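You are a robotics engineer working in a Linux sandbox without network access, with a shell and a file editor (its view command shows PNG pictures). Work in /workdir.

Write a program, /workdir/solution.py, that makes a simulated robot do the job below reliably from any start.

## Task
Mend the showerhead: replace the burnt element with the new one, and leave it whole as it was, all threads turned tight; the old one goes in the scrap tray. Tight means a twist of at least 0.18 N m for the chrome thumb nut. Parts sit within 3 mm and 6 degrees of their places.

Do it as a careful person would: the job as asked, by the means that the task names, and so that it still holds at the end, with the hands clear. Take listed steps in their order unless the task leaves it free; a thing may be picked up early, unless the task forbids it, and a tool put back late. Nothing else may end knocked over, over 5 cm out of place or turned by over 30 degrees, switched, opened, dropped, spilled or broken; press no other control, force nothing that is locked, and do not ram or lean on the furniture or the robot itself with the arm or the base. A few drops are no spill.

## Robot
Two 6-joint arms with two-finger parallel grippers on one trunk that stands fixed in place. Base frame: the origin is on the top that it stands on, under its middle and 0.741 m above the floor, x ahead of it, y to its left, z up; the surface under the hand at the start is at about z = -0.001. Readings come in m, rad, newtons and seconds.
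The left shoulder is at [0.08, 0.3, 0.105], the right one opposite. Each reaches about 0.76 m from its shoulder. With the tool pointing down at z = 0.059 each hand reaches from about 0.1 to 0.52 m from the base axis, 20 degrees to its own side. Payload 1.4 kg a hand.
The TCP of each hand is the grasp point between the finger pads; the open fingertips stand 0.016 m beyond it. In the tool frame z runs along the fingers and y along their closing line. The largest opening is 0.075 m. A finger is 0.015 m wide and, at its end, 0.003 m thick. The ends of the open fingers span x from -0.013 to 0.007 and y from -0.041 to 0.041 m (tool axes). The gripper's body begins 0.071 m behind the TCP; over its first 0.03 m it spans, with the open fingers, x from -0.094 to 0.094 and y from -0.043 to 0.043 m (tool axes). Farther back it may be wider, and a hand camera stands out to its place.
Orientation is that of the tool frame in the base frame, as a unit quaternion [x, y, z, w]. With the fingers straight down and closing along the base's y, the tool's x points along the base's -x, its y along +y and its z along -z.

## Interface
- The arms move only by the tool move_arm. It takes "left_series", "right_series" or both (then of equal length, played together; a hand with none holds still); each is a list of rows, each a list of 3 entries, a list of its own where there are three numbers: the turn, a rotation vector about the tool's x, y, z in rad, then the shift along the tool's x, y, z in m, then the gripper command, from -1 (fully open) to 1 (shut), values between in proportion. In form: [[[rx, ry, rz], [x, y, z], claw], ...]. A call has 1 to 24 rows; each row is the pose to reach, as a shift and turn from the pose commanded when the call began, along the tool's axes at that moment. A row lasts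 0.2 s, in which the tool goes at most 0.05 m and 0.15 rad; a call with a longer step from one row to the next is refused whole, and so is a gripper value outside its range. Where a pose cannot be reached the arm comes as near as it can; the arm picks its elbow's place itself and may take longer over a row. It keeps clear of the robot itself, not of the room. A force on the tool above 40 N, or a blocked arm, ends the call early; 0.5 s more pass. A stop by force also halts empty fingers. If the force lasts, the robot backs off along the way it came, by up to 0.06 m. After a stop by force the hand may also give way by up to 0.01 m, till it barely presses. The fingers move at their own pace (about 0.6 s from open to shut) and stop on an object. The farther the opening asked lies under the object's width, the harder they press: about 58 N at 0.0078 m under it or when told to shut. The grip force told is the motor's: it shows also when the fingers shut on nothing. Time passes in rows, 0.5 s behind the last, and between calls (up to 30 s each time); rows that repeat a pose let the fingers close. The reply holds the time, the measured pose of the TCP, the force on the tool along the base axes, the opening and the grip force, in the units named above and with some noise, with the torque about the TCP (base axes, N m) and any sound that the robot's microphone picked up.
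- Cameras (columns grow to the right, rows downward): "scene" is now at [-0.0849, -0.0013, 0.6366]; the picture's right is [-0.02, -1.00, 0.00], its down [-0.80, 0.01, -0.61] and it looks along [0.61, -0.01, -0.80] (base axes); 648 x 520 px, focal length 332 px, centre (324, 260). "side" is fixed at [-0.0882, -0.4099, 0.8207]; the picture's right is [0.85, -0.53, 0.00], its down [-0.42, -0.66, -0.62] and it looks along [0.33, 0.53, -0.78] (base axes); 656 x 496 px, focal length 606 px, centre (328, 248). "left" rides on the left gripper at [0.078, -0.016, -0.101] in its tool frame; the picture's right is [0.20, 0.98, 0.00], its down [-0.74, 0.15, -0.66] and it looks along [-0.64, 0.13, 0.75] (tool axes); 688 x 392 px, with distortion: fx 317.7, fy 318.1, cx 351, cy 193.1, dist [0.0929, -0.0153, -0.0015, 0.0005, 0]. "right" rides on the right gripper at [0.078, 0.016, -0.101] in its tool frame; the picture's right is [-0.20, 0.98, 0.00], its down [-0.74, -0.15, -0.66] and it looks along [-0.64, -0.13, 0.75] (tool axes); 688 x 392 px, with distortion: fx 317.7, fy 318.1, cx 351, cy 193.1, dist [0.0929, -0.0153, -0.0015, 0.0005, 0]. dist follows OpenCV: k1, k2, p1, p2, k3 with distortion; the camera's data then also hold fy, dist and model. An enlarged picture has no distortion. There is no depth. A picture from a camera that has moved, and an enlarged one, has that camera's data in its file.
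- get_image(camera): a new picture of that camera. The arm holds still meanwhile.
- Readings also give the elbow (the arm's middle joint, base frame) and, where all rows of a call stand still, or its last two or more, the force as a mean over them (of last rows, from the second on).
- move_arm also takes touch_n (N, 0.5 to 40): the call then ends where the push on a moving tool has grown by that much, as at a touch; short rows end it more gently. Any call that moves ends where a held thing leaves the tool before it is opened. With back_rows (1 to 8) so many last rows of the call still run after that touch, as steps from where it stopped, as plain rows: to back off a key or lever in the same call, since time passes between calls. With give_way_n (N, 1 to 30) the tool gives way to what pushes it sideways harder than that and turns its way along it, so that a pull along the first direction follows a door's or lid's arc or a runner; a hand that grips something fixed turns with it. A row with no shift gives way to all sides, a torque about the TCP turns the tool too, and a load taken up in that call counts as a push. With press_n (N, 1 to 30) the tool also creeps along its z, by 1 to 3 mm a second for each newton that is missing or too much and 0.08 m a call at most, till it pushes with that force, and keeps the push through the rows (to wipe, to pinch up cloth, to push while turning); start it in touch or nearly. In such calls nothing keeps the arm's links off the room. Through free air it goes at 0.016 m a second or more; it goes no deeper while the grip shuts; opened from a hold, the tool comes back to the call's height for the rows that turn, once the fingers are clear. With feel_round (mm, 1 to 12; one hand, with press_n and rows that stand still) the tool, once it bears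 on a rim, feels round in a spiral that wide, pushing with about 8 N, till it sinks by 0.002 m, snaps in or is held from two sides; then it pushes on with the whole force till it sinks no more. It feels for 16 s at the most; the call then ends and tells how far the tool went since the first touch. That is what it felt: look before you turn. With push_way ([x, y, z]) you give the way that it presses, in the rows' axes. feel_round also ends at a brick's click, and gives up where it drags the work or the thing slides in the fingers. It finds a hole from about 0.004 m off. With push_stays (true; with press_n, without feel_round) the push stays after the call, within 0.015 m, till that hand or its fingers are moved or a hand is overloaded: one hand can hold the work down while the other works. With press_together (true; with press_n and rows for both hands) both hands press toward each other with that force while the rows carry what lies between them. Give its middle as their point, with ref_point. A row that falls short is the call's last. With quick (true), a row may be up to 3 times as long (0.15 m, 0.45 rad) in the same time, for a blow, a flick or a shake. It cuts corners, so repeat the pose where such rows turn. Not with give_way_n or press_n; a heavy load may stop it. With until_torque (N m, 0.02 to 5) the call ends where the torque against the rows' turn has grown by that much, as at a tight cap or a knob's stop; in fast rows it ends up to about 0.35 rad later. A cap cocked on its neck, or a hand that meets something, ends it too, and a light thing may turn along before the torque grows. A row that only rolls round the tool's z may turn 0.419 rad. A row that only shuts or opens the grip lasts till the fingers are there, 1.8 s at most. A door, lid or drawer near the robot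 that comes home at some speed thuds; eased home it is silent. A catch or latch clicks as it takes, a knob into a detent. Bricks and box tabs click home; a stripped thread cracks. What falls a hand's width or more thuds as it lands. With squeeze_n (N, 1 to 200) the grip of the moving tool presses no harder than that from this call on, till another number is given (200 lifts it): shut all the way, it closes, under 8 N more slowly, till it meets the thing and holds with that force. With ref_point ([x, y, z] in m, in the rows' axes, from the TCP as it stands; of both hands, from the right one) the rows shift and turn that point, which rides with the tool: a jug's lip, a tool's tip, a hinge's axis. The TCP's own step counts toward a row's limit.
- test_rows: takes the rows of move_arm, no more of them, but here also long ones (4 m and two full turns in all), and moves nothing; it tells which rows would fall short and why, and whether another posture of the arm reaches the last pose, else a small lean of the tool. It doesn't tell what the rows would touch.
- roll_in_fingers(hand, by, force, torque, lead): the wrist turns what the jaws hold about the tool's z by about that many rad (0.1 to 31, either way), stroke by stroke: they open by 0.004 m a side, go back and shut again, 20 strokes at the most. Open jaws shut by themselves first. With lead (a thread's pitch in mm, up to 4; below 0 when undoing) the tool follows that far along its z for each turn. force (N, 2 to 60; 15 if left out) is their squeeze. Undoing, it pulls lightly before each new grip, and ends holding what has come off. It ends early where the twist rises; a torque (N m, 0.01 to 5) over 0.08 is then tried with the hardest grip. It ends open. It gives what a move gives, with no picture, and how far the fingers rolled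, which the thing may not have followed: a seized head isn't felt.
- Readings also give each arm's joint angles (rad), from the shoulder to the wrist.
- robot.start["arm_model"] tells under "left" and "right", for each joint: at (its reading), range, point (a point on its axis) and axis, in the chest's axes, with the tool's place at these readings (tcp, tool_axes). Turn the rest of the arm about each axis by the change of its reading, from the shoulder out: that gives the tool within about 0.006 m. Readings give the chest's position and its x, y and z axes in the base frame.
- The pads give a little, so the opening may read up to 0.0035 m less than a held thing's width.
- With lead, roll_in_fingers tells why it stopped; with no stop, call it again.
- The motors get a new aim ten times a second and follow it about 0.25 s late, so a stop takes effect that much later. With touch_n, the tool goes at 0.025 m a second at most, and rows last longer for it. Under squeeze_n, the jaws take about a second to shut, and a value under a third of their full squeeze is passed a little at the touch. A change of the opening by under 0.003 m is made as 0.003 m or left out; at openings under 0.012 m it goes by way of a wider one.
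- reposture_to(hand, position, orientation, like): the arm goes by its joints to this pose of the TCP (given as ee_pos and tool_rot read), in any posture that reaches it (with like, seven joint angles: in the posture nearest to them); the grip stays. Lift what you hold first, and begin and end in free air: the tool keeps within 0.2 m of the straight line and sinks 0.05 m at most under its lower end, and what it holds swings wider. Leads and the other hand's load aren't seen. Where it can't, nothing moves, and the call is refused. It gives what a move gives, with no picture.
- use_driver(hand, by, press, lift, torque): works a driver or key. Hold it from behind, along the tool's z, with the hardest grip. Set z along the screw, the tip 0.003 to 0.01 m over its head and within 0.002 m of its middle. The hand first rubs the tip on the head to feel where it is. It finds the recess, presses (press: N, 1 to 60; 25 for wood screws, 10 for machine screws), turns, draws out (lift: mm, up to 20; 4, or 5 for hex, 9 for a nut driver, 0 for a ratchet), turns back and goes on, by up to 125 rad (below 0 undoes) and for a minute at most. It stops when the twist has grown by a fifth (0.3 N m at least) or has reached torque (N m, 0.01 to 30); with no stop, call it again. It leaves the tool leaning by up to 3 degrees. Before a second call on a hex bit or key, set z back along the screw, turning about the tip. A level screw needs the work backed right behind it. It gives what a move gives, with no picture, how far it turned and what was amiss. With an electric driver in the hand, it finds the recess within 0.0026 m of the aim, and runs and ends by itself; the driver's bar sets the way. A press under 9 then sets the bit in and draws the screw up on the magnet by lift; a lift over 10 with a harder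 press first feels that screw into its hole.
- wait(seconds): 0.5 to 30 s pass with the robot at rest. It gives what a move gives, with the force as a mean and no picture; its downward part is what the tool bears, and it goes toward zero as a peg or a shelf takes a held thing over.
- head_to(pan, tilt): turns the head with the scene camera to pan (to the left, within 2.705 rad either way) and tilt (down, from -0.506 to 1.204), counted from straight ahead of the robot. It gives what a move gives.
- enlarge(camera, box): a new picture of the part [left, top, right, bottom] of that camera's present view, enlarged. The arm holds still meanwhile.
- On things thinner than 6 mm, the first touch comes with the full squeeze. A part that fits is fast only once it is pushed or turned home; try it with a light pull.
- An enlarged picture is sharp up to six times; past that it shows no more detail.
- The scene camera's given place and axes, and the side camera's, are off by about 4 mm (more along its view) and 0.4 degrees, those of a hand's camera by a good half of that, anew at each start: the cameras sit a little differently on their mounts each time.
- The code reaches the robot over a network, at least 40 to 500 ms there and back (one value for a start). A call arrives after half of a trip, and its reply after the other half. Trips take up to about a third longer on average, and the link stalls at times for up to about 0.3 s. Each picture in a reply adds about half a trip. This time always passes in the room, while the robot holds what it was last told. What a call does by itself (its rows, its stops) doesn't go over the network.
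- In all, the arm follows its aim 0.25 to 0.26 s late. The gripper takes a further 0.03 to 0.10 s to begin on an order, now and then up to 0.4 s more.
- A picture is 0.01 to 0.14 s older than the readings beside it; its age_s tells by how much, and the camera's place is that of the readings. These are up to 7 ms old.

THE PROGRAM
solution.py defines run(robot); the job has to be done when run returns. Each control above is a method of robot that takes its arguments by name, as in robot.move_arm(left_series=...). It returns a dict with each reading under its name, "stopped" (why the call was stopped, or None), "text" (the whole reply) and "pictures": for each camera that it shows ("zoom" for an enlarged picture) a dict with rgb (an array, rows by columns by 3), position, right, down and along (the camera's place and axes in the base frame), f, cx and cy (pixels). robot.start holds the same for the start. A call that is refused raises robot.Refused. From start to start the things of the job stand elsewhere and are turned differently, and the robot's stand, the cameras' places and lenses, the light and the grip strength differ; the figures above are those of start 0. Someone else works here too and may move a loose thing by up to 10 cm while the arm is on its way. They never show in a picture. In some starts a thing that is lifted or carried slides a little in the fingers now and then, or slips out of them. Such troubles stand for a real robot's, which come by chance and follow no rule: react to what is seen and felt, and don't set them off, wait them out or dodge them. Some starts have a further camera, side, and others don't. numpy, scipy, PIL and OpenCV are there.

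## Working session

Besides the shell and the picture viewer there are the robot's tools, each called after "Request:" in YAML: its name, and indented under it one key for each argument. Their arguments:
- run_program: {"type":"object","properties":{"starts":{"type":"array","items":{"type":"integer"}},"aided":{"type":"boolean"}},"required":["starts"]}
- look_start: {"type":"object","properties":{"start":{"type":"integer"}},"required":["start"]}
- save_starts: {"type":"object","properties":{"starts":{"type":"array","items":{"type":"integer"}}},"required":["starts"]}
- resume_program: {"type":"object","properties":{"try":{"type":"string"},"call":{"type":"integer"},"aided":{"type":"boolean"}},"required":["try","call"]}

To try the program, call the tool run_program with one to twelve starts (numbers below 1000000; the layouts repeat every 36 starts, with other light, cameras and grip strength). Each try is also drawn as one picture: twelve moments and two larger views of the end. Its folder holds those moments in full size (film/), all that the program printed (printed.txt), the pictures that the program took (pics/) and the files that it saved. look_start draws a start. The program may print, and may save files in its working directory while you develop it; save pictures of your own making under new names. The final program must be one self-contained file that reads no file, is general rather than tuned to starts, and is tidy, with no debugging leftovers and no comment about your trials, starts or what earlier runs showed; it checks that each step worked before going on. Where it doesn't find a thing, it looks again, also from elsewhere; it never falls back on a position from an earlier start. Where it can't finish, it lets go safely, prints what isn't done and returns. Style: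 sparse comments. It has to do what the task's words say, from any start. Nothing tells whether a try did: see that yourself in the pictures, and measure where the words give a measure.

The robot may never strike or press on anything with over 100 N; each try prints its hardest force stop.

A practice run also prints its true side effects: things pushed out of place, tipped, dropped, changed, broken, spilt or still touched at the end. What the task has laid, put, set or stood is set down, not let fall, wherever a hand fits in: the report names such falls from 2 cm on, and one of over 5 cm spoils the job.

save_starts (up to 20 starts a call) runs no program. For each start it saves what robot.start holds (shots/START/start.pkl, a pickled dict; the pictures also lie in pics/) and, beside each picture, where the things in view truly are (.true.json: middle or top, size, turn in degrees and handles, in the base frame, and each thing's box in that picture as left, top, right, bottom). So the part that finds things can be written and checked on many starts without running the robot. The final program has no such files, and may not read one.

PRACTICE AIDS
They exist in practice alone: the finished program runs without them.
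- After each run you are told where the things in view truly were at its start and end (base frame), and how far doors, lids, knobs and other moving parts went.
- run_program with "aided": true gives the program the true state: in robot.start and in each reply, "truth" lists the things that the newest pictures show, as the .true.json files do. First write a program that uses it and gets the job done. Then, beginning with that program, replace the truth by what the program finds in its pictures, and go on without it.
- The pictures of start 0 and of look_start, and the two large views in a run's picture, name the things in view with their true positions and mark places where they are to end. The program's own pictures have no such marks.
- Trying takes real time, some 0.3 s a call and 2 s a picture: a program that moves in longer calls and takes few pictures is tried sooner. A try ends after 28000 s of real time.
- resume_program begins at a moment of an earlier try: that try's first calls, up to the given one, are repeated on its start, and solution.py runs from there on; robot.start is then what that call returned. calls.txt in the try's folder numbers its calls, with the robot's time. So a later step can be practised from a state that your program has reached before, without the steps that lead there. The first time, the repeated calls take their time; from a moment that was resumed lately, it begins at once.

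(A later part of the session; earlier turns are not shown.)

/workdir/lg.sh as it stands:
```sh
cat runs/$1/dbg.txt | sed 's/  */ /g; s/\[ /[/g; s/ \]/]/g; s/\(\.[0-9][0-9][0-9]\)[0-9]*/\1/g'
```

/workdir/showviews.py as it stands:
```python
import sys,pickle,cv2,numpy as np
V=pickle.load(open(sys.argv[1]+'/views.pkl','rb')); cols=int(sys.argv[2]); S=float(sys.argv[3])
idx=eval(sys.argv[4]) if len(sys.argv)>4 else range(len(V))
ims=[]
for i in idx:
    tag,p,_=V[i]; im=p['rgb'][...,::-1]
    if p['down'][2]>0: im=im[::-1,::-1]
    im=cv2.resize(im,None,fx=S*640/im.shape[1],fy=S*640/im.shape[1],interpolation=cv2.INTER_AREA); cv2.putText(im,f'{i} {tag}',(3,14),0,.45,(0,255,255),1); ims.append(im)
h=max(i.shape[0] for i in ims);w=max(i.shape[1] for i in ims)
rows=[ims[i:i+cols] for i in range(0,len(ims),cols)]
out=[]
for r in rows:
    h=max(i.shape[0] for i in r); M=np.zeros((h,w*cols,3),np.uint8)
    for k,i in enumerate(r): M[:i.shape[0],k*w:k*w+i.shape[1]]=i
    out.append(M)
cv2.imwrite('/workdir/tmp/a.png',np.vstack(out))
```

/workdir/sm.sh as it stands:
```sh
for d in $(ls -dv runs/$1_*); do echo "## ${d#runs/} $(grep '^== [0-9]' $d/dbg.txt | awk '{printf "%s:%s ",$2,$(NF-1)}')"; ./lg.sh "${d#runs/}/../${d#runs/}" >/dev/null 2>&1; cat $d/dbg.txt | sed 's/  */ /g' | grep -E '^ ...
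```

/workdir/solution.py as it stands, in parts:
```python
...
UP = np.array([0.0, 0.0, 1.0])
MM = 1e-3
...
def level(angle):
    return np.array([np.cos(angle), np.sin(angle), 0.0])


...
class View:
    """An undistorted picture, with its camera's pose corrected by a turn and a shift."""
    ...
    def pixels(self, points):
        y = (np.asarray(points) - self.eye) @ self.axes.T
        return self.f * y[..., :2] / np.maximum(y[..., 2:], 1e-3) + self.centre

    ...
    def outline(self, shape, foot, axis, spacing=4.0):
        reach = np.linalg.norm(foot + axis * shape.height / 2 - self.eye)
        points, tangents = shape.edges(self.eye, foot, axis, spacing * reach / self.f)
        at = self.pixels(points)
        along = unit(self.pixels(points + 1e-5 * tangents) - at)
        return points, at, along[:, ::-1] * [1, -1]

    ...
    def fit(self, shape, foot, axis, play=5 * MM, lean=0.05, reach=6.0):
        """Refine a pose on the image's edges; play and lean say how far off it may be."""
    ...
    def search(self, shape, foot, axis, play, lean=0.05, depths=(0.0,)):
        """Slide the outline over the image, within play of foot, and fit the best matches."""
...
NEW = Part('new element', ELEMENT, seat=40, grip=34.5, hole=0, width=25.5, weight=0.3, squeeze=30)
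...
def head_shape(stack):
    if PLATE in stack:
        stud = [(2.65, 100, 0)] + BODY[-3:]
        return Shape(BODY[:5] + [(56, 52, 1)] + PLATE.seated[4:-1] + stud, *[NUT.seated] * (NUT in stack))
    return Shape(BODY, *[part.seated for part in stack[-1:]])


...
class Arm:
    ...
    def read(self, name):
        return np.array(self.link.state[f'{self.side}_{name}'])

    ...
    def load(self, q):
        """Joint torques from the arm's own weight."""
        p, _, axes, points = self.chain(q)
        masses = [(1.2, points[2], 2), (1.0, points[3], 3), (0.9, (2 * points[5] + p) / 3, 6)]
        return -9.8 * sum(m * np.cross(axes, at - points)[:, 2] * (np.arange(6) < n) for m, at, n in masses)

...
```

Request:
run_program:
  starts: [1,3,4,5,6,10,11,13,14,15,16,17]
  aided: true

```text
start 1: the program ran to its end; ended at 1360 s after 858 calls; force stops 0; side effects: none; picture: runs/034_start1/film.png
truly, at the start (base frame, m): shower head body middle [0.197, -0.061, 0.052], turned -123.0 degrees; pale blue spray plate middle [0.213, -0.037, 0.07], turned -123.0 degrees; new element middle [0.291, 0.117, 0.019], turned -90.0 degrees; chrome thumb nut middle [0.213, -0.037, 0.106], turned -123.0 degrees; scrap tray inside top [0.246, -0.276, 0.001], turned -108.0 degrees; scrap tray middle [0.246, -0.276, 0.003], turned -108.0 degrees; shower parts tray middle [0.272, 0.187, 0.003], turned -94.0 degrees; shower head leaflet middle [0.557, 0.03, 0.129], turned -82.0 degrees
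truly, at the end (base frame, m): shower head body middle [0.208, -0.056, 0.052], turned -128.0 degrees; pale blue spray plate middle [0.225, -0.033, 0.07], turned -127.0 degrees; chrome thumb nut middle [0.226, -0.034, 0.106], turned -40.0 degrees; burnt element middle [0.282, -0.273, 0.019], turned -152.0 degrees; scrap tray inside top [0.246, -0.276, 0.001], turned -108.0 degrees; scrap tray middle [0.246, -0.276, 0.003], turned -108.0 degrees; shower parts tray middle [0.273, 0.187, 0.003], turned -94.0 degrees

start 3: the program ran to its end; ended at 1110 s after 687 calls; force stops 0; side effects: sh body is still touched; picture: runs/034_start3/film.png
truly, at the start (base frame, m): shower head body middle [0.21, 0.023, 0.055], turned -69.0 degrees; pale blue spray plate middle [0.199, 0.049, 0.073], turned -69.0 degrees; new element middle [0.233, 0.213, 0.022], turned -177.0 degrees; chrome thumb nut middle [0.199, 0.049, 0.109], turned -69.0 degrees; scrap tray inside top [0.319, -0.184, 0.004], turned -72.0 degrees; shower parts tray middle [0.3, 0.245, 0.006], turned -85.0 degrees; scrap tray middle [0.319, -0.184, 0.006], turned -72.0 degrees; shower head leaflet middle [0.559, 0.066, 0.133], turned -85.0 degrees
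truly, at the end (base frame, m): shower head body middle [0.2, 0.023, 0.055], turned -91.0 degrees; grey heating chamber middle [0.369, 0.212, 0.025], turned -105.0 degrees; pale blue spray plate middle [0.356, 0.424, 0.027], turned -65.0 degrees; new element middle [0.201, 0.051, 0.058], turned -157.0 degrees; chrome thumb nut middle [0.386, 0.086, 0.009], turned -139.0 degrees; scrap tray inside top [0.319, -0.184, 0.004], turned -72.0 degrees; scrap tray middle [0.319, -0.184, 0.006], turned -72.0 degrees; shower parts tray middle [0.3, 0.245, 0.006], turned -85.0 degrees; shower head leaflet middle [0.559, 0.066, 0.133], turned -85.0 degrees

start 4: the program ran to its end; ended at 1317 s after 880 calls; force stops 0; side effects: none; picture: runs/034_start4/film.png
truly, at the start (base frame, m): shower head body middle [0.322, -0.084, 0.049], turned -135.0 degrees; pale blue spray plate middle [0.342, -0.065, 0.067], turned -135.0 degrees; new element middle [0.237, 0.163, 0.016], turned 62.0 degrees; chrome thumb nut middle [0.342, -0.065, 0.103], turned -135.0 degrees; scrap tray inside top [0.274, -0.292, -0.002], turned -96.0 degrees; scrap tray middle [0.274, -0.292, 0.0], turned -96.0 degrees; shower parts tray middle [0.277, 0.16, 0.0], turned -97.0 degrees; shower head leaflet middle [0.571, -0.001, 0.126], turned -82.0 degrees
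truly, at the end (base frame, m): shower head body middle [0.333, -0.091, 0.049], turned -130.0 degrees; pale blue spray plate middle [0.351, -0.069, 0.067], turned -122.0 degrees; chrome thumb nut middle [0.351, -0.069, 0.103], turned -85.0 degrees; burnt element middle [0.275, -0.29, 0.016], turned -158.0 degrees; scrap tray inside top [0.274, -0.292, -0.002], turned -96.0 degrees; scrap tray middle [0.274, -0.292, 0.0], turned -96.0 degrees; shower parts tray middle [0.277, 0.16, 0.0], turned -97.0 degrees

start 5: the program ran to its end; ended at 1428 s after 807 calls; force stops 0; side effects: none; picture: runs/034_start5/film.png
truly, at the start (base frame, m): shower head body middle [0.213, -0.086, 0.054], turned -87.0 degrees; pale blue spray plate middle [0.212, -0.058, 0.071], turned -87.0 degrees; new element middle [0.253, 0.13, 0.02], turned 15.0 degrees; chrome thumb nut middle [0.212, -0.058, 0.107], turned -87.0 degrees; scrap tray inside top [0.238, -0.319, 0.002], turned -82.0 degrees; scrap tray middle [0.238, -0.319, 0.005], turned -82.0 degrees; shower parts tray middle [0.276, 0.16, 0.005], turned -112.0 degrees; shower head leaflet middle [0.555, -0.073, 0.131], turned -87.0 degrees
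truly, at the end (base frame, m): shower head body middle [0.217, -0.084, 0.054], turned -92.0 degrees; pale blue spray plate middle [0.218, -0.056, 0.071], turned -103.0 degrees; chrome thumb nut middle [0.218, -0.056, 0.107], turned -109.0 degrees; burnt element middle [0.277, -0.333, 0.02], turned -158.0 degrees; scrap tray inside top [0.238, -0.319, 0.002], turned -82.0 degrees; scrap tray middle [0.238, -0.319, 0.005], turned -82.0 degrees; shower parts tray middle [0.276, 0.159, 0.005], turned -112.0 degrees

start 6: the program ran to its end; ended at 1418 s after 793 calls; force stops 0; side effects: none; picture: runs/034_start6/film.png
truly, at the start (base frame, m): shower head body middle [0.273, -0.012, 0.052], turned -106.0 degrees; pale blue spray plate middle [0.281, 0.015, 0.07], turned -106.0 degrees; new element middle [0.281, 0.213, 0.019], turned 70.0 degrees; chrome thumb nut middle [0.281, 0.015, 0.106], turned -106.0 degrees; scrap tray inside top [0.312, -0.269, 0.001], turned -58.0 degrees; scrap tray middle [0.312, -0.269, 0.003], turned -58.0 degrees; shower parts tray middle [0.302, 0.242, 0.003], turned -107.0 degrees; shower head leaflet middle [0.582, 0.006, 0.129], turned -86.0 degrees
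truly, at the end (base frame, m): shower head body middle [0.274, -0.01, 0.052], turned -109.0 degrees; pale blue spray plate middle [0.284, 0.017, 0.07], turned -111.0 degrees; new element middle [0.283, 0.017, 0.055], turned 74.0 degrees; chrome thumb nut middle [0.283, 0.017, 0.106], turned -25.0 degrees; burnt element middle [0.305, -0.268, 0.019], turned -153.0 degrees; scrap tray inside top [0.312, -0.269, 0.001], turned -58.0 degrees; shower parts tray middle [0.302, 0.242, 0.003], turned -107.0 degrees; scrap tray middle [0.312, -0.269, 0.003], turned -58.0 degrees

start 10: the program ran to its end; ended at 1372 s after 771 calls; force stops 0; side effects: none; picture: runs/034_start10/film.png
truly, at the start (base frame, m): shower head body middle [0.319, 0.07, 0.048], turned -120.0 degrees; pale blue spray plate middle [0.333, 0.095, 0.066], turned -120.0 degrees; new element middle [0.229, 0.32, 0.015], turned -166.0 degrees; chrome thumb nut middle [0.333, 0.095, 0.102], turned -120.0 degrees; scrap tray inside top [0.244, -0.21, -0.003], turned -95.0 degrees; shower parts tray middle [0.291, 0.297, -0.001], turned -92.0 degrees; scrap tray middle [0.244, -0.21, -0.001], turned -95.0 degrees; shower head leaflet middle [0.525, 0.078, 0.125], turned -92.0 degrees
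truly, at the end (base frame, m): shower head body middle [0.322, 0.071, 0.048], turned -120.0 degrees; pale blue spray plate middle [0.336, 0.095, 0.066], turned -119.0 degrees; new element middle [0.336, 0.095, 0.051], turned 128.0 degrees; chrome thumb nut middle [0.336, 0.095, 0.102], turned -31.0 degrees; burnt element middle [0.266, -0.211, 0.015], turned -153.0 degrees; scrap tray inside top [0.244, -0.21, -0.003], turned -95.0 degrees; shower parts tray middle [0.291, 0.297, -0.001], turned -92.0 degrees; scrap tray middle [0.244, -0.21, -0.001], turned -95.0 degrees

start 11: the program ran to its end; ended at 1379 s after 870 calls; force stops 0; side effects: none; picture: runs/034_start11/film.png
truly, at the start (base frame, m): shower head body middle [0.31, -0.061, 0.05], turned -66.0 degrees; pale blue spray plate middle [0.298, -0.036, 0.067], turned -66.0 degrees; new element middle [0.252, 0.171, 0.016], turned 68.0 degrees; chrome thumb nut middle [0.298, -0.036, 0.103], turned -66.0 degrees; scrap tray inside top [0.313, -0.308, -0.002], turned -88.0 degrees; scrap tray middle [0.313, -0.308, 0.001], turned -88.0 degrees; shower parts tray middle [0.287, 0.205, 0.001], turned -83.0 degrees; shower head leaflet middle [0.56, -0.008, 0.127], turned -95.0 degrees
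truly, at the end (base frame, m): shower head body middle [0.312, -0.061, 0.05], turned -75.0 degrees; pale blue spray plate middle [0.305, -0.033, 0.067], turned -74.0 degrees; chrome thumb nut middle [0.305, -0.034, 0.103], turned -84.0 degrees; burnt element middle [0.301, -0.324, 0.016], turned -144.0 degrees; scrap tray inside top [0.313, -0.308, -0.002], turned -88.0 degrees; scrap tray middle [0.313, -0.308, 0.001], turned -88.0 degrees; shower parts tray middle [0.287, 0.205, 0.001], turned -83.0 degrees

start 13: the program ran to its end; ended at 709 s after 490 calls; force stops 0; side effects: sh body is still touched; picture: runs/034_start13/film.png
truly, at the start (base frame, m): shower head body middle [0.305, 0.09, 0.047], turned -71.0 degrees; pale blue spray plate middle [0.296, 0.117, 0.064], turned -71.0 degrees; new element middle [0.247, 0.39, 0.013], turned 99.0 degrees; chrome thumb nut middle [0.296, 0.117, 0.1], turned -71.0 degrees; scrap tray inside top [0.288, -0.125, -0.005], turned -100.0 degrees; shower parts tray middle [0.311, 0.375, -0.002], turned -89.0 degrees; scrap tray middle [0.288, -0.125, -0.002], turned -100.0 degrees; shower head leaflet middle [0.542, 0.046, 0.124], turned -87.0 degrees
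truly, at the end (base frame, m): shower head body middle [0.301, 0.088, 0.047], turned -85.0 degrees; grey heating chamber middle [0.297, 0.11, 0.076], turned -106.0 degrees; pale blue spray plate middle [0.355, 0.365, 0.022], turned -77.0 degrees; new element middle [0.247, 0.391, 0.013], turned 99.0 degrees; chrome thumb nut middle [0.499, 0.332, 0.0], turned -103.0 degrees; burnt element middle [0.298, 0.116, 0.05], turned -85.0 degrees; scrap tray inside top [0.288, -0.125, -0.005], turned -100.0 degrees; scrap tray middle [0.288, -0.125, -0.002], turned -100.0 degrees; shower head leaflet middle [0.542, 0.046, 0.124], turned -87.0 degrees; shower parts tray middle [0.311, 0.375, -0.002], turned -89.0 degrees

start 14: the program ran to its end; ended at 1608 s after 879 calls; force stops 0; side effects: none; picture: runs/034_start14/film.png
truly, at the start (base frame, m): shower head body middle [0.252, -0.063, 0.054], turned -128.0 degrees; pale blue spray plate middle [0.269, -0.041, 0.071], turned -128.0 degrees; new element middle [0.253, 0.229, 0.02], turned 168.0 degrees; chrome thumb nut middle [0.269, -0.041, 0.107], turned -128.0 degrees; scrap tray inside top [0.322, -0.288, 0.002], turned -67.0 degrees; scrap tray middle [0.322, -0.288, 0.005], turned -67.0 degrees; shower parts tray middle [0.319, 0.204, 0.005], turned -105.0 degrees; shower head leaflet middle [0.58, 0.007, 0.131], turned -92.0 degrees
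truly, at the end (base frame, m): shower head body middle [0.26, -0.057, 0.054], turned -129.0 degrees; pale blue spray plate middle [0.279, -0.036, 0.071], turned -130.0 degrees; new element middle [0.278, -0.036, 0.057], turned 167.0 degrees; chrome thumb nut middle [0.278, -0.036, 0.107], turned -40.0 degrees; burnt element middle [0.327, -0.291, 0.02], turned -155.0 degrees; scrap tray inside top [0.322, -0.288, 0.002], turned -67.0 degrees; scrap tray middle [0.322, -0.288, 0.005], turned -67.0 degrees; shower parts tray middle [0.319, 0.204, 0.005], turned -105.0 degrees

start 15: the program ran to its end; ended at 1507 s after 956 calls; force stops 0; side effects: none; picture: runs/034_start15/film.png
truly, at the start (base frame, m): shower head body middle [0.282, -0.104, 0.052], turned -78.0 degrees; pale blue spray plate middle [0.276, -0.077, 0.07], turned -78.0 degrees; new element middle [0.274, 0.163, 0.019], turned 116.0 degrees; chrome thumb nut middle [0.276, -0.077, 0.106], turned -78.0 degrees; scrap tray inside top [0.343, -0.356, 0.001], turned -112.0 degrees; scrap tray middle [0.343, -0.356, 0.003], turned -112.0 degrees; shower parts tray middle [0.273, 0.173, 0.003], turned -91.0 degrees; shower head leaflet middle [0.597, -0.117, 0.13], turned -78.0 degrees
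truly, at the end (base frame, m): shower head body middle [0.283, -0.103, 0.052], turned -83.0 degrees; pale blue spray plate middle [0.279, -0.075, 0.07], turned -99.0 degrees; chrome thumb nut middle [0.28, -0.075, 0.106], turned -32.0 degrees; burnt element middle [0.339, -0.362, 0.019], turned -148.0 degrees; scrap tray inside top [0.343, -0.356, 0.001], turned -112.0 degrees; scrap tray middle [0.343, -0.356, 0.003], turned -112.0 degrees; shower parts tray middle [0.273, 0.173, 0.003], turned -91.0 degrees

start 16: the program ran to its end; ended at 1598 s after 859 calls; force stops 0; side effects: none; picture: runs/034_start16/film.png
truly, at the start (base frame, m): shower head body middle [0.226, -0.035, 0.052], turned -39.0 degrees; pale blue spray plate middle [0.205, -0.017, 0.07], turned -39.0 degrees; new element middle [0.271, 0.221, 0.019], turned 121.0 degrees; chrome thumb nut middle [0.205, -0.017, 0.106], turned -39.0 degrees; scrap tray inside top [0.332, -0.258, 0.001], turned -98.0 degrees; scrap tray middle [0.332, -0.258, 0.003], turned -98.0 degrees; shower parts tray middle [0.303, 0.201, 0.003], turned -105.0 degrees; shower head leaflet middle [0.571, -0.085, 0.129], turned -98.0 degrees
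truly, at the end (base frame, m): shower head body middle [0.238, -0.032, 0.052], turned -41.0 degrees; pale blue spray plate middle [0.217, -0.013, 0.07], turned -35.0 degrees; chrome thumb nut middle [0.217, -0.014, 0.106], turned 27.0 degrees; burnt element middle [0.35, -0.254, 0.019], turned -140.0 degrees; scrap tray inside top [0.332, -0.258, 0.001], turned -98.0 degrees; scrap tray middle [0.332, -0.258, 0.003], turned -98.0 degrees; shower parts tray middle [0.303, 0.201, 0.003], turned -105.0 degrees

start 17: the program ran to its end; ended at 1446 s after 876 calls; force stops 0; side effects: sh body is still touched; picture: runs/034_start17/film.png
truly, at the start (base frame, m): shower head body middle [0.19, 0.109, 0.055], turned -117.0 degrees; pale blue spray plate middle [0.202, 0.134, 0.072], turned -117.0 degrees; new element middle [0.235, 0.349, 0.021], turned -21.0 degrees; chrome thumb nut middle [0.202, 0.134, 0.108], turned -117.0 degrees; scrap tray inside top [0.241, -0.115, 0.003], turned -53.0 degrees; shower parts tray middle [0.256, 0.376, 0.006], turned -90.0 degrees; scrap tray middle [0.241, -0.115, 0.006], turned -53.0 degrees; shower head leaflet middle [0.527, 0.027, 0.132], turned -103.0 degrees
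truly, at the end (base frame, m): shower head body middle [0.204, 0.108, 0.055], turned -92.0 degrees; pale blue spray plate middle [0.205, 0.135, 0.072], turned -92.0 degrees; new element middle [0.205, 0.136, 0.057], turned -70.0 degrees; chrome thumb nut middle [0.205, 0.136, 0.113], turned 96.0 degrees; burnt element middle [0.256, -0.112, 0.021], turned -117.0 degrees; scrap tray inside top [0.241, -0.115, 0.003], turned -53.0 degrees; scrap tray middle [0.241, -0.115, 0.006], turned -53.0 degrees; shower parts tray middle [0.256, 0.376, 0.006], turned -90.0 degrees; shower head leaflet middle [0.527, 0.027, 0.132], turned -103.0 degrees
```

```bash
cd /workdir; ./sm.sh 034 110 | grep -v "torque grew" | uniq | awk '{k=$0; gsub(/[0-9]+/,"",k); if(k!=p)print; p=k}' | cut -c1-125
```

```text
## 034_start1 0:0 1:68 2:70 3:110 4:314 5:346 6:385 7:462 8:531 9:569 10:609 11:823 
stance [-123. -89. 0. 1. 30. -85. 18. 60. 17.]
MOVED 102 shower head body [0.197, -0.061, 0.052] [0.218, -0.064, 0.053] 0
== DONE 858
## 034_start3 0:0 1:69 2:71 3:96 4:272 5:302 6:340 7:423 
stance [-69. -85. 0. 5. 20. -81. 28. 69. 17.]
TROUBLE 491 put_on Trouble('the new element does not sit in its place'
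== FAIL Traceback (most recent call last):
## 034_start4 0:0 1:68 2:70 3:106 4:315 5:347 6:409 7:491 8:568 9:608 10:647 11:866 
stance [-135. -126. 0. -36. 25. -116. -13. 40. 17.]
== DONE 880
## 034_start5 0:0 1:69 2:71 3:82 4:264 5:301 6:342 7:427 8:499 9:549 10:589 11:792 
stance [-87. -85. 9. -3. 25. -89. 20. 60. 17.]
== DONE 807
## 034_start6 0:0 1:67 2:69 3:76 4:272 5:304 6:342 7:424 8:501 9:544 10:583 11:780 
stance [-105. -105. 0. -15. 20. -101. 7. 54. 17.]
== DONE 793
## 034_start10 0:0 1:70 2:72 3:79 4:265 5:297 6:335 7:414 8:482 9:522 10:562 11:758 
stance [-119. -119. 0. -29. 20. -115. -6. 56. 23.]
== DONE 771
## 034_start11 0:0 1:68 2:70 3:99 4:286 5:320 6:385 7:465 8:534 9:581 10:632 11:833 
stance [-66. -85. 0. 5. 20. -81. 28. 52. 17.]
== DONE 870
## 034_start13 0:0 1:74 2:76 3:102 4:281 5:314 
stance [-71. -85. 0. 5. 20. -81. 28. 61. 23.]
STOP 338 stopped in row 5 (left hand): the held thing left the tool [0.2986, 0.1073, 0.1512] [0.2984, 0.0307, 
TROUBLE 338 take_off Stopped('stopped in row 5 (left hand): the held thing left the tool'
TROUBLE 414 take_off Trouble('the heating chamber was not found'
== FAIL Traceback (most recent call last):
## 034_start14 0:0 1:67 2:69 3:110 4:301 5:338 6:377 7:460 8:542 9:578 10:626 11:843 
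stance [-128. -99. 0. -9. 20. -94. 14. 52. 17.]
MOVED 481 new element [0.253, 0.229, 0.02] [0.233, 0.163, 0.02] 0
== DONE 879
## 034_start15 0:0 1:70 2:72 3:102 4:312 5:347 6:427 7:504 8:580 9:650 10:691 11:918 
stance [-78. -89. 0. 1. 34. -85. 12. 46. 17.]
TROUBLE 361 take_off Trouble('the fingers are hindered at the heating chamber'
MOVED 600 grey heating chamber [0.484, 0.215, 0.018] [0.493, 0.191, 0.018] 0
STOP 600 stopped in row 6 (left hand): the held thing left the tool [0.4791, 0.2155, 0.1094] [0.2738, -0.165, 
TROUBLE 600 put_on Stopped('stopped in row 6 (left hand): the held thing left the tool'
== DONE 956
## 034_start16 0:0 1:69 2:71 3:96 4:295 5:328 6:361 7:441 8:526 9:563 10:602 11:822 
stance [-39. -85. 9. -3. 30. -89. 14. 62. 17.]
MOVED 465 new element [0.271, 0.221, 0.019] [0.347, 0.249, 0.019] 0
MOVED 851 shower head body [0.22, -0.041, 0.052] [0.238, -0.032, 0.052] 0
== DONE 859
## 034_start17 0:0 1:63 2:65 3:104 4:385 5:417 6:455 7:538 8:701 9:743 10:782 
stance [-117. -94. 0. -4. 20. -50. 19. 72. 17.]
SHORT [('left hand out of reach, approached as far as the arm can', 'row 2 (row 2: the arm would meet the othe
TROUBLE 598 put_on Trouble('a move fell short'
TROUBLE 662 put_on Trouble('the new element does not snap home'
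SHORT [('left hand out of reach, approached as far as the arm can', 'row 2 (row 2: the arm would meet the othe
TROUBLE 874 put_on Trouble('a move fell short'
STOP 876 stopped in row 2 (left hand): the arm was blocked (arm near the other arm) [0.2048, 0.133, 0.1411] [0
== FAIL Traceback (most recent call last):
```

```bash
cd /workdir && ./lg.sh 034_start3 | awk '/^== 7/{f=1} f' | sed 's/) body:.*//' | cut -c1-135 | head -44
```

```text
== 7 fitting the new element 423 777.5
head [195.917 53.988 2.215] 0.91 -88.5 0.76 body:[201 23 55] y-88 t0
pipe #433 miss=[-0.3 0.3 0.1] F=[-0.3 -0.5 -0.8] Tz=0.0 w=56.4
pipe #434 miss=[-0. 0.2 0.] F=[-0.8 0.2 -1.1] Tz=0.04 w=25.1 body:[200 23 55] y-91 t0
inspect [194.7 52.7 1.5] [0. 0.2] 0.86
find [216.4 220.9 4.5] [-13.5 6.2 -3.5] 0.61 new:[233 213 22] y-177 t0
find [215.7 220.3 5.] [-0.7 -0.6 0.5] 0.74 new:[233 213 22] y-177 t0
pinch #452 miss=[0.3 0.1 -0.1] F=[-0.1 0.3 0.5] Tz=0.03 w=25.7 new:[233 213 22] y-176 t2
lift #454 miss=[-0.8 0.4 0.8] F=[0. 1.1 -0.6] Tz=-0.02 w=25.7 new:[229 214 145] y-177 t2
held [1. -0.2 -0.8] [0.7 0.2 -0.3] 0.66 new:[198 50 144] y-167 t0
peck [0. 0. 0.] #460 miss=[0. -0.2 -0.5] F=[0.2 1.1 -1.3] Tz=0.03 w=25.4 new:[200 50 120] y-167 t0
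seat #464 miss=[-0.4 0.4 6.2] F=[0.2 -1.7 5.2] Tz=0.04 w=25.4 new:[201 51 59] y-166 t0
 press 8 #468 miss=[-1.6 -0.1 -1.] F=[-0.4 -0.4 6.4] Tz=-0.03 w=25.1 new:[201 51 59] y-166 t0
 press 11 #471 miss=[-2.3 0.6 -1.2] F=[1.1 -1.6 10.5] Tz=0.04 w=25.1 new:[201 51 59] y-166 t0
 press 14 #474 miss=[-3.1 0.8 -1.8] F=[-0.1 -0.2 12.] Tz=0.01 w=25.1 new:[200 51 59] y-166 t0
 press 17 #477 miss=[-4.4 1. -2.1] F=[0.1 -1.3 14.9] Tz=0.02 w=25.1 new:[200 51 59] y-166 t0
 press 20 #480 miss=[-4.7 1.6 -2.8] F=[0. -0.8 17.7] Tz=0.0 w=25.1 new:[200 51 59] y-166 t0
HEARD 483 snap
 press 23 #483 miss=[-5.6 1. -4.2] F=[0.7 0.4 19.] Tz=-0.06 w=25.1 new:[200 51 58] y-166 t0
inspect [194.5 52.6 1.9] [0.2 0.4] 0.73 new element 2.5 0.55 new:[200 51 58] y-166 t0
TROUBLE 491 put_on Trouble('the new element does not sit in its place'
inspect [194.5 52.5 1.8] [0.2 0.3] 0.74 new element 2.5 0.56 new:[200 51 58] y-166 t0
pinch #499 miss=[-0.6 1.7 -0.1] F=[-0.4 0.4 -0.4] Tz=0.0 w=25.4 new:[201 51 58] y-166 t0
 press 8 #503 miss=[-1.7 -0.4 -1.] F=[-0.4 -1.3 3.3] Tz=-0.09 w=25.1 new:[201 51 58] y-166 t0
 press 11 #506 miss=[-2.6 -0.1 -1.3] F=[0.2 -0.9 9.4] Tz=-0.06 w=25.1 new:[200 51 58] y-166 t0
 press 14 #509 miss=[-3.5 0.2 -1.7] F=[0.1 -0.2 13.9] Tz=-0.05 w=25.1 new:[200 51 58] y-166 t0
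 press 17 #512 miss=[-4.4 0.4 -2.2] F=[0.4 -0.9 14.7] Tz=-0.03 w=25.1 new:[200 51 58] y-165 t0
 press 20 #515 miss=[-4.9 0.5 -2.6] F=[-0.8 0. 18.8] Tz=-0.03 w=25.1 new:[200 51 58] y-165 t0
 press 23 #518 miss=[-6.2 1.3 -3.5] F=[-0.8 -0.9 20.3] Tz=-0.05 w=25.1 new:[200 51 58] y-165 t0
 press 26 #521 miss=[-7.4 2. -6.8] F=[-1. -1.3 19.8] Tz=-0.04 w=25.1 new:[200 51 58] y-165 t0
 press 29 #524 miss=[-8.1 2. -7.4] F=[-0.3 -1.6 23.1] Tz=-0.08 w=25.1 new:[200 51 58] y-165 t0
 press 32 #527 miss=[-8.7 2. -8.] F=[-0.9 -1.3 25.8] Tz=-0.1 w=25.1 new:[200 51 58] y-165 t0
 press 35 #530 miss=[-9.5 1.8 -8.4] F=[-1.6 -2.4 27.2] Tz=-0.06 w=25.1 new:[200 51 58] y-164 t0
 tug 0.006 4.6
inspect [194.4 53. 2.] [0.1 0.3] 0.75 new element 2.4 0.58 new:[201 51 58] y-164 t0
TROUBLE 540 put_on Trouble('the new element does not sit in its place'
inspect [195.5 53. 1.9] [0.1 0.4] 0.75 new element 2.5 0.57 new:[201 51 58] y-164 t0
pinch #548 miss=[0.1 0.8 0.9] F=[-1.1 -0.5 1.3] Tz=-0.07 w=25.1 new:[201 51 58] y-164 t0
 press 8 #552 miss=[-2.1 0.3 -0.6] F=[0.5 -0.6 5.7] Tz=-0.03 w=24.8 new:[201 51 58] y-163 t0
 press 11 #555 miss=[-2.7 0.5 -1.2] F=[1.3 -2.2 7.5] Tz=-0.04 w=24.8 new:[201 51 58] y-163 t0
 press 14 #558 miss=[-3.4 0.9 -1.8] F=[1.1 -0.5 12.7] Tz=-0.07 w=24.8 new:[201 51 58] y-163 t0
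 press 17 #561 miss=[-3.9 1.4 -2.2] F=[-0.5 -1.3 15.3] Tz=-0.03 w=24.8 new:[201 51 58] y-163 t0
 press 20 #564 miss=[-4.8 1.2 -2.6] F=[0.8 -0.8 18.1] Tz=-0.04 w=24.8 new:[201 51 58] y-163 t0
 press 23 #567 miss=[-6.2 1.9 -4.3] F=[-0.8 -0.4 19.6] Tz=-0.05 w=24.8 new:[201 51 58] y-162 t0
```

```bash
cd /workdir && for r in runs/034* runs/029_start[0279]; do echo "${r#runs/}: $(./lg.sh ${r#runs/} | grep -E '^inspect.*(new|burnt) element' | sed 's/.*\] [0-9.]* \(.\).* element \([^ ]*\) \([^ ]*\) .* \([0-9]*\)\] .*/\1\2,\3,z\4/' | head -5| tr '\n' ' ') | $(./lg.sh ${r#runs/} | grep -B1 -E '^HEARD.*(snap|pop)' | grep -E 'press|pull' | awk '{printf "%s%s ",$1,$2}')"; done
```

```text
034_start1: b0.0,0.52,z55 b1.7,0.56,z56 n0.1,0.52,z55 n0.1,0.52,z55  | pull10 press20 
034_start10: b0.1,0.51,z51 b0.6,0.55,z52 n0.6,0.56,z51 n0.6,0.56,z51  | pull10 press17 
034_start11: b0.1,0.53,z55 b1.8,0.58,z54 n1.0,0.54,z53 n1.5,0.56,z53  | pull8 press20 
034_start13:  | 
034_start14: b0.5,0.56,z57 b1.2,0.55,z58 n0.6,0.54,z57 n0.1,0.54,z57  | pull14 press17 
034_start15: b0.4,0.4,z55 b1.6,0.58,z56 n0.3,0.45,z55 n0.8,0.47,z55 n0.6,0.46,z55  | pull10 press20 
034_start16: b0.4,0.59,z55 b1.2,0.64,z56 n0.1,0.63,z55 n0.0,0.63,z55  | pull10 press20 
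034_start17: b0.1,0.48,z57 b2.3,0.45,z59 n3.3,0.5,z59 n2.8,0.52,z59 n1.0,0.52,z57  | pull10 press20 
034_start3: b0.0,0.53,z58 b1.6,0.59,z59 n2.5,0.55,z58 n2.5,0.56,z58 n2.4,0.58,z58  | pull14 press20 
034_start4: b0.3,0.53,z52 b1.3,0.6,z53 n0.5,0.58,z52 n0.6,0.59,z52  | pull12 press20 
034_start5: b0.6,0.51,z56 b1.6,0.61,z58 n0.1,0.48,z56 n1.0,0.46,z56  | pull14 press20 
034_start6: b-0.0,0.51,z55 b0.9,0.63,z56 n1.1,0.58,z55 n0.6,0.57,z55  | pull10 press20 
029_start0: b0.5,0.57,z58 b1.1,0.5,z59 n0.2,0.57,z58 n0.6,0.57,z58  | pull12 press17 
029_start2: b-0.0,0.5,z56 b0.6,0.59,z57 n1.1,0.54,z56 n1.7,0.54,z56  | pull10 press17 
029_start7: b0.7,0.48,z51 b1.3,0.61,z52 n1.0,0.47,z51 n0.6,0.47,z51  | pull12 press17 
029_start9: b0.5,0.5,z53 b2.9,0.43,z54 n0.1,0.54,z53 n0.1,0.56,z53  | pull12 press20 
```

```bash
cd /workdir && cat > tmp/ov.py <<'E'
import pickle,glob,sys
exec(open('/workdir/solution.py').read().split('import pickle, time')[0])
np.set_printoptions(precision=2,suppress=True,linewidth=200)
def get(r,n):
    return next(x for x in pickle.load(open(f'/workdir/runs/{r}/views.pkl','rb')) if x[0].endswith(f' {n}'))
def tfoot(T):
    b=T['shower head body']; return np.array(b['centre'])-.028*level(np.radians(b['yaw']))-.055*UP
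def draw(im,v,shape,f,ax,c):
    for q in v.outline(shape,f,ax,5)[1]: cv2.circle(im,tuple(q.round().astype(int)),0,c,1)
def crop(im,v,p,w,h,s):
    c=v.pixels(p).astype(int); im=np.pad(im,((300,300),(300,300),(0,0))); c+=300
    return cv2.resize(im[c[1]-h:c[1]+h,c[0]-w:c[0]+w],None,fx=s,fy=s,interpolation=cv2.INTER_CUBIC)[::-1,::-1]
E
cat > tmp/n3.py <<'E'
exec(open('/workdir/tmp/ov.py').read())
ims=[]
for r,n in (('034_start3',491),('034_start1',531),('029_start2',1275)):
    tag,p,T=get(r,n); v=View(p); f,ax,sc=v.search(head_shape([NEW]),tfoot(T),UP,.025,.03,np.arange(-12,13,4)*MM)
    fits=[v.fit(NEW.shape,f+(NEW.seat+h*MM)*ax,ax,.6*MM,.01,4) for h in range(8)]; print([(round(((a-f)@ax-.04)*1000,1),round(s,2)) for a,_,s in fits])
    im=v.rgb[...,::-1].copy(); draw(im,v,head_shape([NEW]),f,ax,(0,0,255)); ims.append(crop(im,v,f+.06*UP,75,90,3))
cv2.imwrite('tmp/a.png',np.hstack(ims))
E
python tmp/n3.py | sed 's/np.float64//g'
```

```text
[((0.5), 0.49), ((1.0), 0.52), ((1.5), 0.53), ((2.0), 0.55), ((2.5), 0.55), ((5.1), 0.22), ((5.8), 0.21), ((6.5), 0.22)]
[((0.1), 0.52), ((0.4), 0.52), ((0.8), 0.52), ((3.5), 0.27), ((4.0), 0.26), ((5.1), 0.26), ((5.6), 0.25), ((6.1), 0.24)]
[((0.2), 0.53), ((0.7), 0.54), ((1.1), 0.54), ((1.6), 0.54), ((4.1), 0.21), ((5.1), 0.24), ((5.7), 0.23), ((6.4), 0.22)]
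```

View /workdir/tmp/a.png

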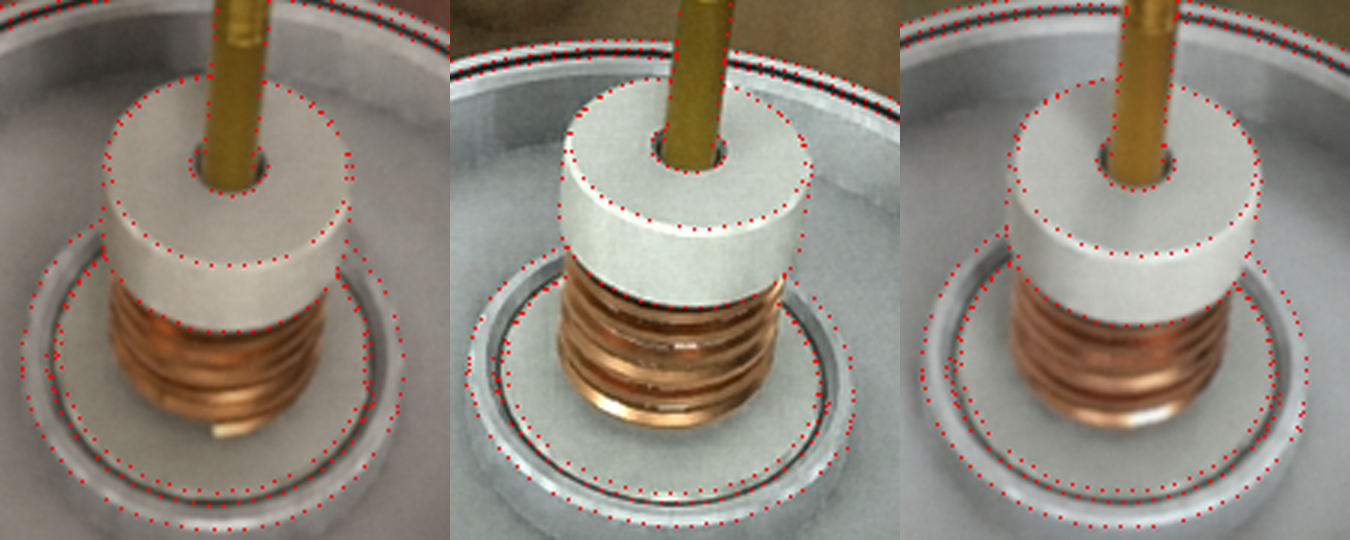

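```bash
cd /workdir && ./lg.sh 034_start13 | awk '/^== 5/{f=1} f' | sed 's/) body:.*\(chamber:[^|]*\).*/ \1/' | cut -c1-150 | head -16; ./lg.sh 034_start15 | grep -B4 -A3 -E "^TROUBLE" | sed 's/) body:.*\(chamber:[^|]*\).*/ \1/' | cut -c1-150; python - <<'E'
import pickle
V=pickle.load(open('runs/034_start13/views.pkl','rb')); print([(i,v[0]) for i,v in enumerate(V)][-9:])
E
python showviews.py runs/034_start13 3 0.7 "[-1,-2,-4]"
```

```text
== 5 taking off the heating chamber 314 537.4
spot [0.354 0.542 -0.008] 0.030
inspect [287.6 111.4 -8.] [0. 0.2] 0.77 heating chamber 0.2 0.71 chamber:[297 116 52] y-85 t0
pinch #334 miss=[-0. 0.1 -0.8] F=[-1. 1.7 0.4] Tz=0.0 w=53.4 chamber:[298 117 53] y-86 t0
 tug 0.006 1.5
 tug 0.014 3.2
STOP 338 stopped in row 5 (left hand): the held thing left the tool; the commanded pose is now the measured one [0.298, 0.107, 0.151] [0.298, 0.030, 0
TROUBLE 338 take_off Stopped('stopped in row 5 (left hand): the held thing left the tool; the commanded pose is now the measured one' chamber:[297 110
spot [0.354 0.542 -0.008] 0.030
inspect [287.8 110.8 -7.9] [0.1 0.3] 0.44 heating chamber 6.1 0.11 chamber:[297 110 76] y-105 t38
TROUBLE 414 take_off Trouble('the heating chamber was not found' chamber:[297 110 76] y-105 t38 
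spot [0.357 0.545 -0.008] 0.030
inspect [288.2 111.3 -7.7] [0.1 0.2] 0.47 heating chamber 5.8 0.12 chamber:[297 110 76] y-105 t38
TROUBLE 490 take_off Trouble('the heating chamber was not found' chamber:[297 110 76] y-106 t38 
== FAIL Traceback (most recent call last):
 File "solution.py", line 1480, in run
laid [356.1 368.3 -4.3] plate:[357 362 24] y-97 t0
== 5 taking off the heating chamber 347 542.5
spot [0.483 0.224 -0.003] 0.032
inspect [281.2 -71.6 -0.9] [0.1 -0.3] 0.76 heating chamber 0.1 0.64 chamber:[275 -78 58] y-91 t0
TROUBLE 361 take_off Trouble('the fingers are hindered at the heating chamber' chamber:[275 -78 58] y-91 t0
spot [0.483 0.224 -0.003] 0.032
inspect [281.1 -71.8 -0.8] [0.1 -0.3] 0.76 heating chamber 0.1 0.64 chamber:[275 -78 58] y-91 t0
TROUBLE 381 take_off Trouble('the fingers are hindered at the heating chamber' chamber:[275 -78 58] y-91 t0
spot [0.483 0.224 -0.003] 0.032
inspect [281.3 -71.9 -0.4] [0.1 -0.2] 0.76 heating chamber 0.0 0.61 chamber:[275 -78 58] y-91 t0
pinch #407 miss=[1.2 -0.8 6.6] F=[-0.8 0.2 1.8] Tz=0.01 w=53.1 chamber:[275 -79 58] y-91 t0
--
find [483. 223. -6.3] [0.9 0.8 -0.9] 0.77 chamber:[484 216 18] y-105 t0
pinch #598 miss=[-0.1 -1.4 0.2] F=[0.2 -0.5 -0.1] Tz=0.0 w=53.1 chamber:[484 215 18] y-105 t0
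MOVED 600 grey heating chamber [0.484, 0.215, 0.018] [0.493, 0.191, 0.018] 0
STOP 600 stopped in row 6 (left hand): the held thing left the tool; the commanded pose is now the measured one [0.479, 0.215, 0.109] [0.273, -0.165, 
TROUBLE 600 put_on Stopped('stopped in row 6 (left hand): the held thing left the tool; the commanded pose is now the measured one' chamber:[493 191 1
inspect [282.9 -71.8 -0.8] [0.1 -0.3] 0.72 new element 0.6 0.46 new:[279 -77 55] y149 t0
find [489.8 197. -5.6] [7.3 -24.8 -4.8] 0.77 chamber:[493 191 18] y-113 t0
find [491.7 198.1 -6.3] [1.9 1.2 -0.7] 0.8 chamber:[493 191 18] y-113 t0
[(0, 'inspect 86'), (1, 'inspect 119'), (2, 'inspect 121'), (3, 'inspect 175'), (4, 'inspect 225'), (5, 'inspect 289'), (6, 'inspect 322'), (7, 'inspect 347'), (8, 'inspect 423')]
```

View /workdir/tmp/a.png

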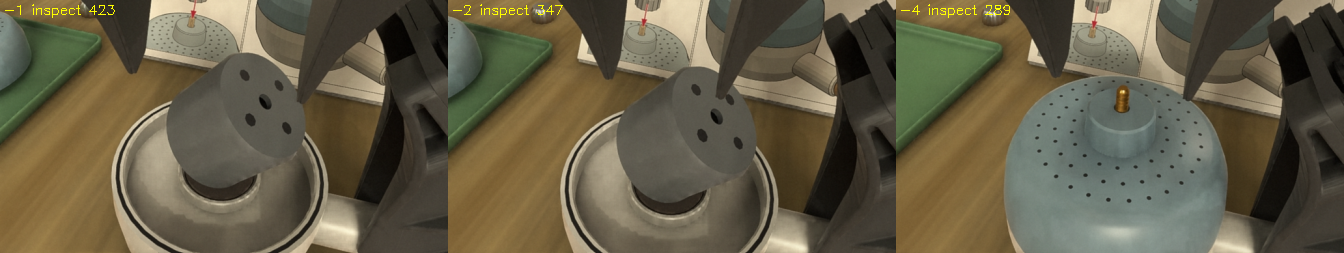

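```bash
cd /workdir && ./lg.sh 034_start17 | grep -B4 -A2 -E "^SHORT" | sed 's/) body:.*//' | cut -c1-230; ./lg.sh 034_start17 | grep -B7 "does not snap" | cut -c1-110
```

```text
 press 8 #585 miss=[-1. 0.1 -0.2] F=[-0.3 1. 6.8] Tz=0.0 w=24.4 new:[207 135 58] y-72 t1
 press 11 #588 miss=[-1.3 0.3 -0.3] F=[0.6 -0.5 7.3] Tz=0.02 w=24.4 new:[207 135 58] y-72 t1
 press 14 #591 miss=[-2. 0.2 -0.6] F=[0.5 0. 10.9] Tz=0.0 w=24.4 new:[207 135 58] y-72 t1
 press 17 #595 miss=[-2.1 0.6 -0.8] F=[0.6 0.8 11.1] Tz=0.02 w=24.4 new:[207 135 58] y-72 t1
SHORT [('left hand out of reach, approached as far as the arm can', 'row 2 (row 2: the arm would meet the other arm; short by 0.004 m and 0.017 rad)')]
TROUBLE 598 put_on Trouble('a move fell short'
inspect [200.6 130.9 1.3] [0.1 0.] 0.74 new element 3.3 0.5 new:[207 135 59] y-72 t0
--
pinch #864 miss=[0.9 1.1 -0.] F=[0.7 -0.6 -0.1] Tz=-0.02 w=24.4 nut:[205 136 113] y-126 t0
 on #866 miss=[1.5 -1.2 -0.1] F=[-1. -0.5 0.1] Tz=0.04 w=24.4 nut:[205 136 113] y165 t0 | body:[204 108 55] y-92 t0
pinch #870 miss=[0.2 1.5 0.] F=[-0.4 0.4 0.2] Tz=0.02 w=24.6 nut:[205 136 113] y165 t0
 on #872 miss=[0.4 -0.3 0.3] F=[0.4 -0.8 0.6] Tz=0.02 w=24.5 nut:[205 136 113] y96 t0 | body:[204 108 55] y-92 t0
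SHORT [('left hand out of reach, approached as far as the arm can', 'row 2 (row 2: the arm would meet the other arm; short by 0.011 m and 0.0 rad)')]
TROUBLE 874 put_on Trouble('a move fell short'
STOP 876 stopped in row 2 (left hand): the arm was blocked (arm near the other arm); the commanded pose is now the measured one [0.204, 0.133, 0.141] [0.188, 0.068, 0.049]
 press 23 #636 miss=[-1.4 0.5 -1.1] F=[-0.5 -2.8 9.3] Tz=-0.03 w=24.2 new:[207 136 58] y-71 t0
 press 26 #641 miss=[-1.4 0.5 -1.1] F=[0.3 -0.3 9.9] Tz=-0.04 w=24.2 new:[207 136 58] y-71 t0
 press 29 #646 miss=[-1.4 0.5 -1.1] F=[-0.3 -1.4 8.7] Tz=-0.01 w=24.2 new:[207 136 58] y-71 t0
 press 32 #651 miss=[-1.4 0.5 -1.1] F=[1.3 -1.6 9.1] Tz=0.01 w=24.2 new:[207 136 58] y-71 t0
 press 35 #656 miss=[-1.4 0.5 -1.1] F=[0.1 -1.2 10.] Tz=0.0 w=24.2 new:[207 136 58] y-71 t0
 tug 0.006 0.9
 tug 0.014 0.8
TROUBLE 662 put_on Trouble('the new element does not snap home') body:[205 107 55] y-92 t0 | plate:[478 348 26
```

```bash
cd /workdir && ls runs/034_start17/film runs/034_start15/film; sed -n 356,362p runs/034_start15/calls.txt; ./lg.sh 034_start17 | grep -E "^cal"; ./lg.sh 034_start15 | grep -E "^cal|^pinch" | cut -c1-120 | awk 'NR==1||NR%6==0'
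```

```text
runs/034_start15/film:
00_0s.png
01_48s.png
02_90s.png
03_161s.png
04_233s.png
05_365s.png
06_514s.png
07_745s.png
08_871s.png
09_1078s.png
10_1264s.png
11_1507s.png

runs/034_start17/film:
00_0s.png
01_52s.png
02_85s.png
03_138s.png
04_223s.png
05_346s.png
06_479s.png
07_663s.png
08_822s.png
09_1012s.png
10_1182s.png
11_1446s.png
356 554.2 s enlarge
357 555.9 s move_arm
358 556.0 s test_rows
359 558.8 s move_arm
360 558.9 s test_rows
361 561.5 s move_arm
362 562.5 s move_arm
cal [18.5 3.3 1.5 18.6 1.5 29.8 -0.2 -7.4 -38.9 -0.7 15.1 69. -15.7 -18.2 0.9 0.9 -11. -5.4 -0.2] 1.962
cal [-3.9 -8.4 15. -10.8 17.8 -49.9 0.5 -2.7 51.6 -3.5 -7.4 -49.2 47.3 17.5 0.3 1.3 4. 6.4 2.9] 2.687
pinch #146 miss=[-0.2 0.8 1.] F=[1.5 -0.3 1.7] Tz=-0.01 w=24.8 nut:[275 -78 107] y-167 t0
pinch #194 miss=[-0.5 -0.5 -0.5] F=[0.5 -1.3 0.] Tz=-0.04 w=24.8 nut:[275 -78 108] y54 t0
pinch #240 miss=[-0.7 -1.4 0.3] F=[0.1 0.1 0.1] Tz=-0.05 w=24.8 nut:[275 -78 110] y-85 t0
pinch #285 miss=[-0.1 0.9 -0.7] F=[0. 0.2 0.6] Tz=0.01 w=24.8 nut:[275 -78 112] y136 t0
pinch #539 miss=[0. 0. 1.3] F=[0.7 -0.7 -0.1] Tz=0.02 w=25.4 new:[274 163 19] y116 t1
pinch #744 miss=[0.4 1.2 -0.7] F=[0.5 -3.1 0.2] Tz=0.03 w=24.4 nut:[278 -77 111] y133 t0
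pinch #787 miss=[-0.8 1.2 -0.5] F=[0. -0.4 0.4] Tz=0.0 w=24.4 nut:[278 -76 110] y-88 t0
pinch #823 miss=[-0.3 1.4 0.8] F=[1.3 -1.9 -0.1] Tz=0.03 w=24.8 nut:[278 -76 108] y50 t0
pinch #866 miss=[-0.4 1.1 0.5] F=[-0.4 1. -0.6] Tz=0.04 w=24.8 nut:[278 -76 107] y-173 t0
```

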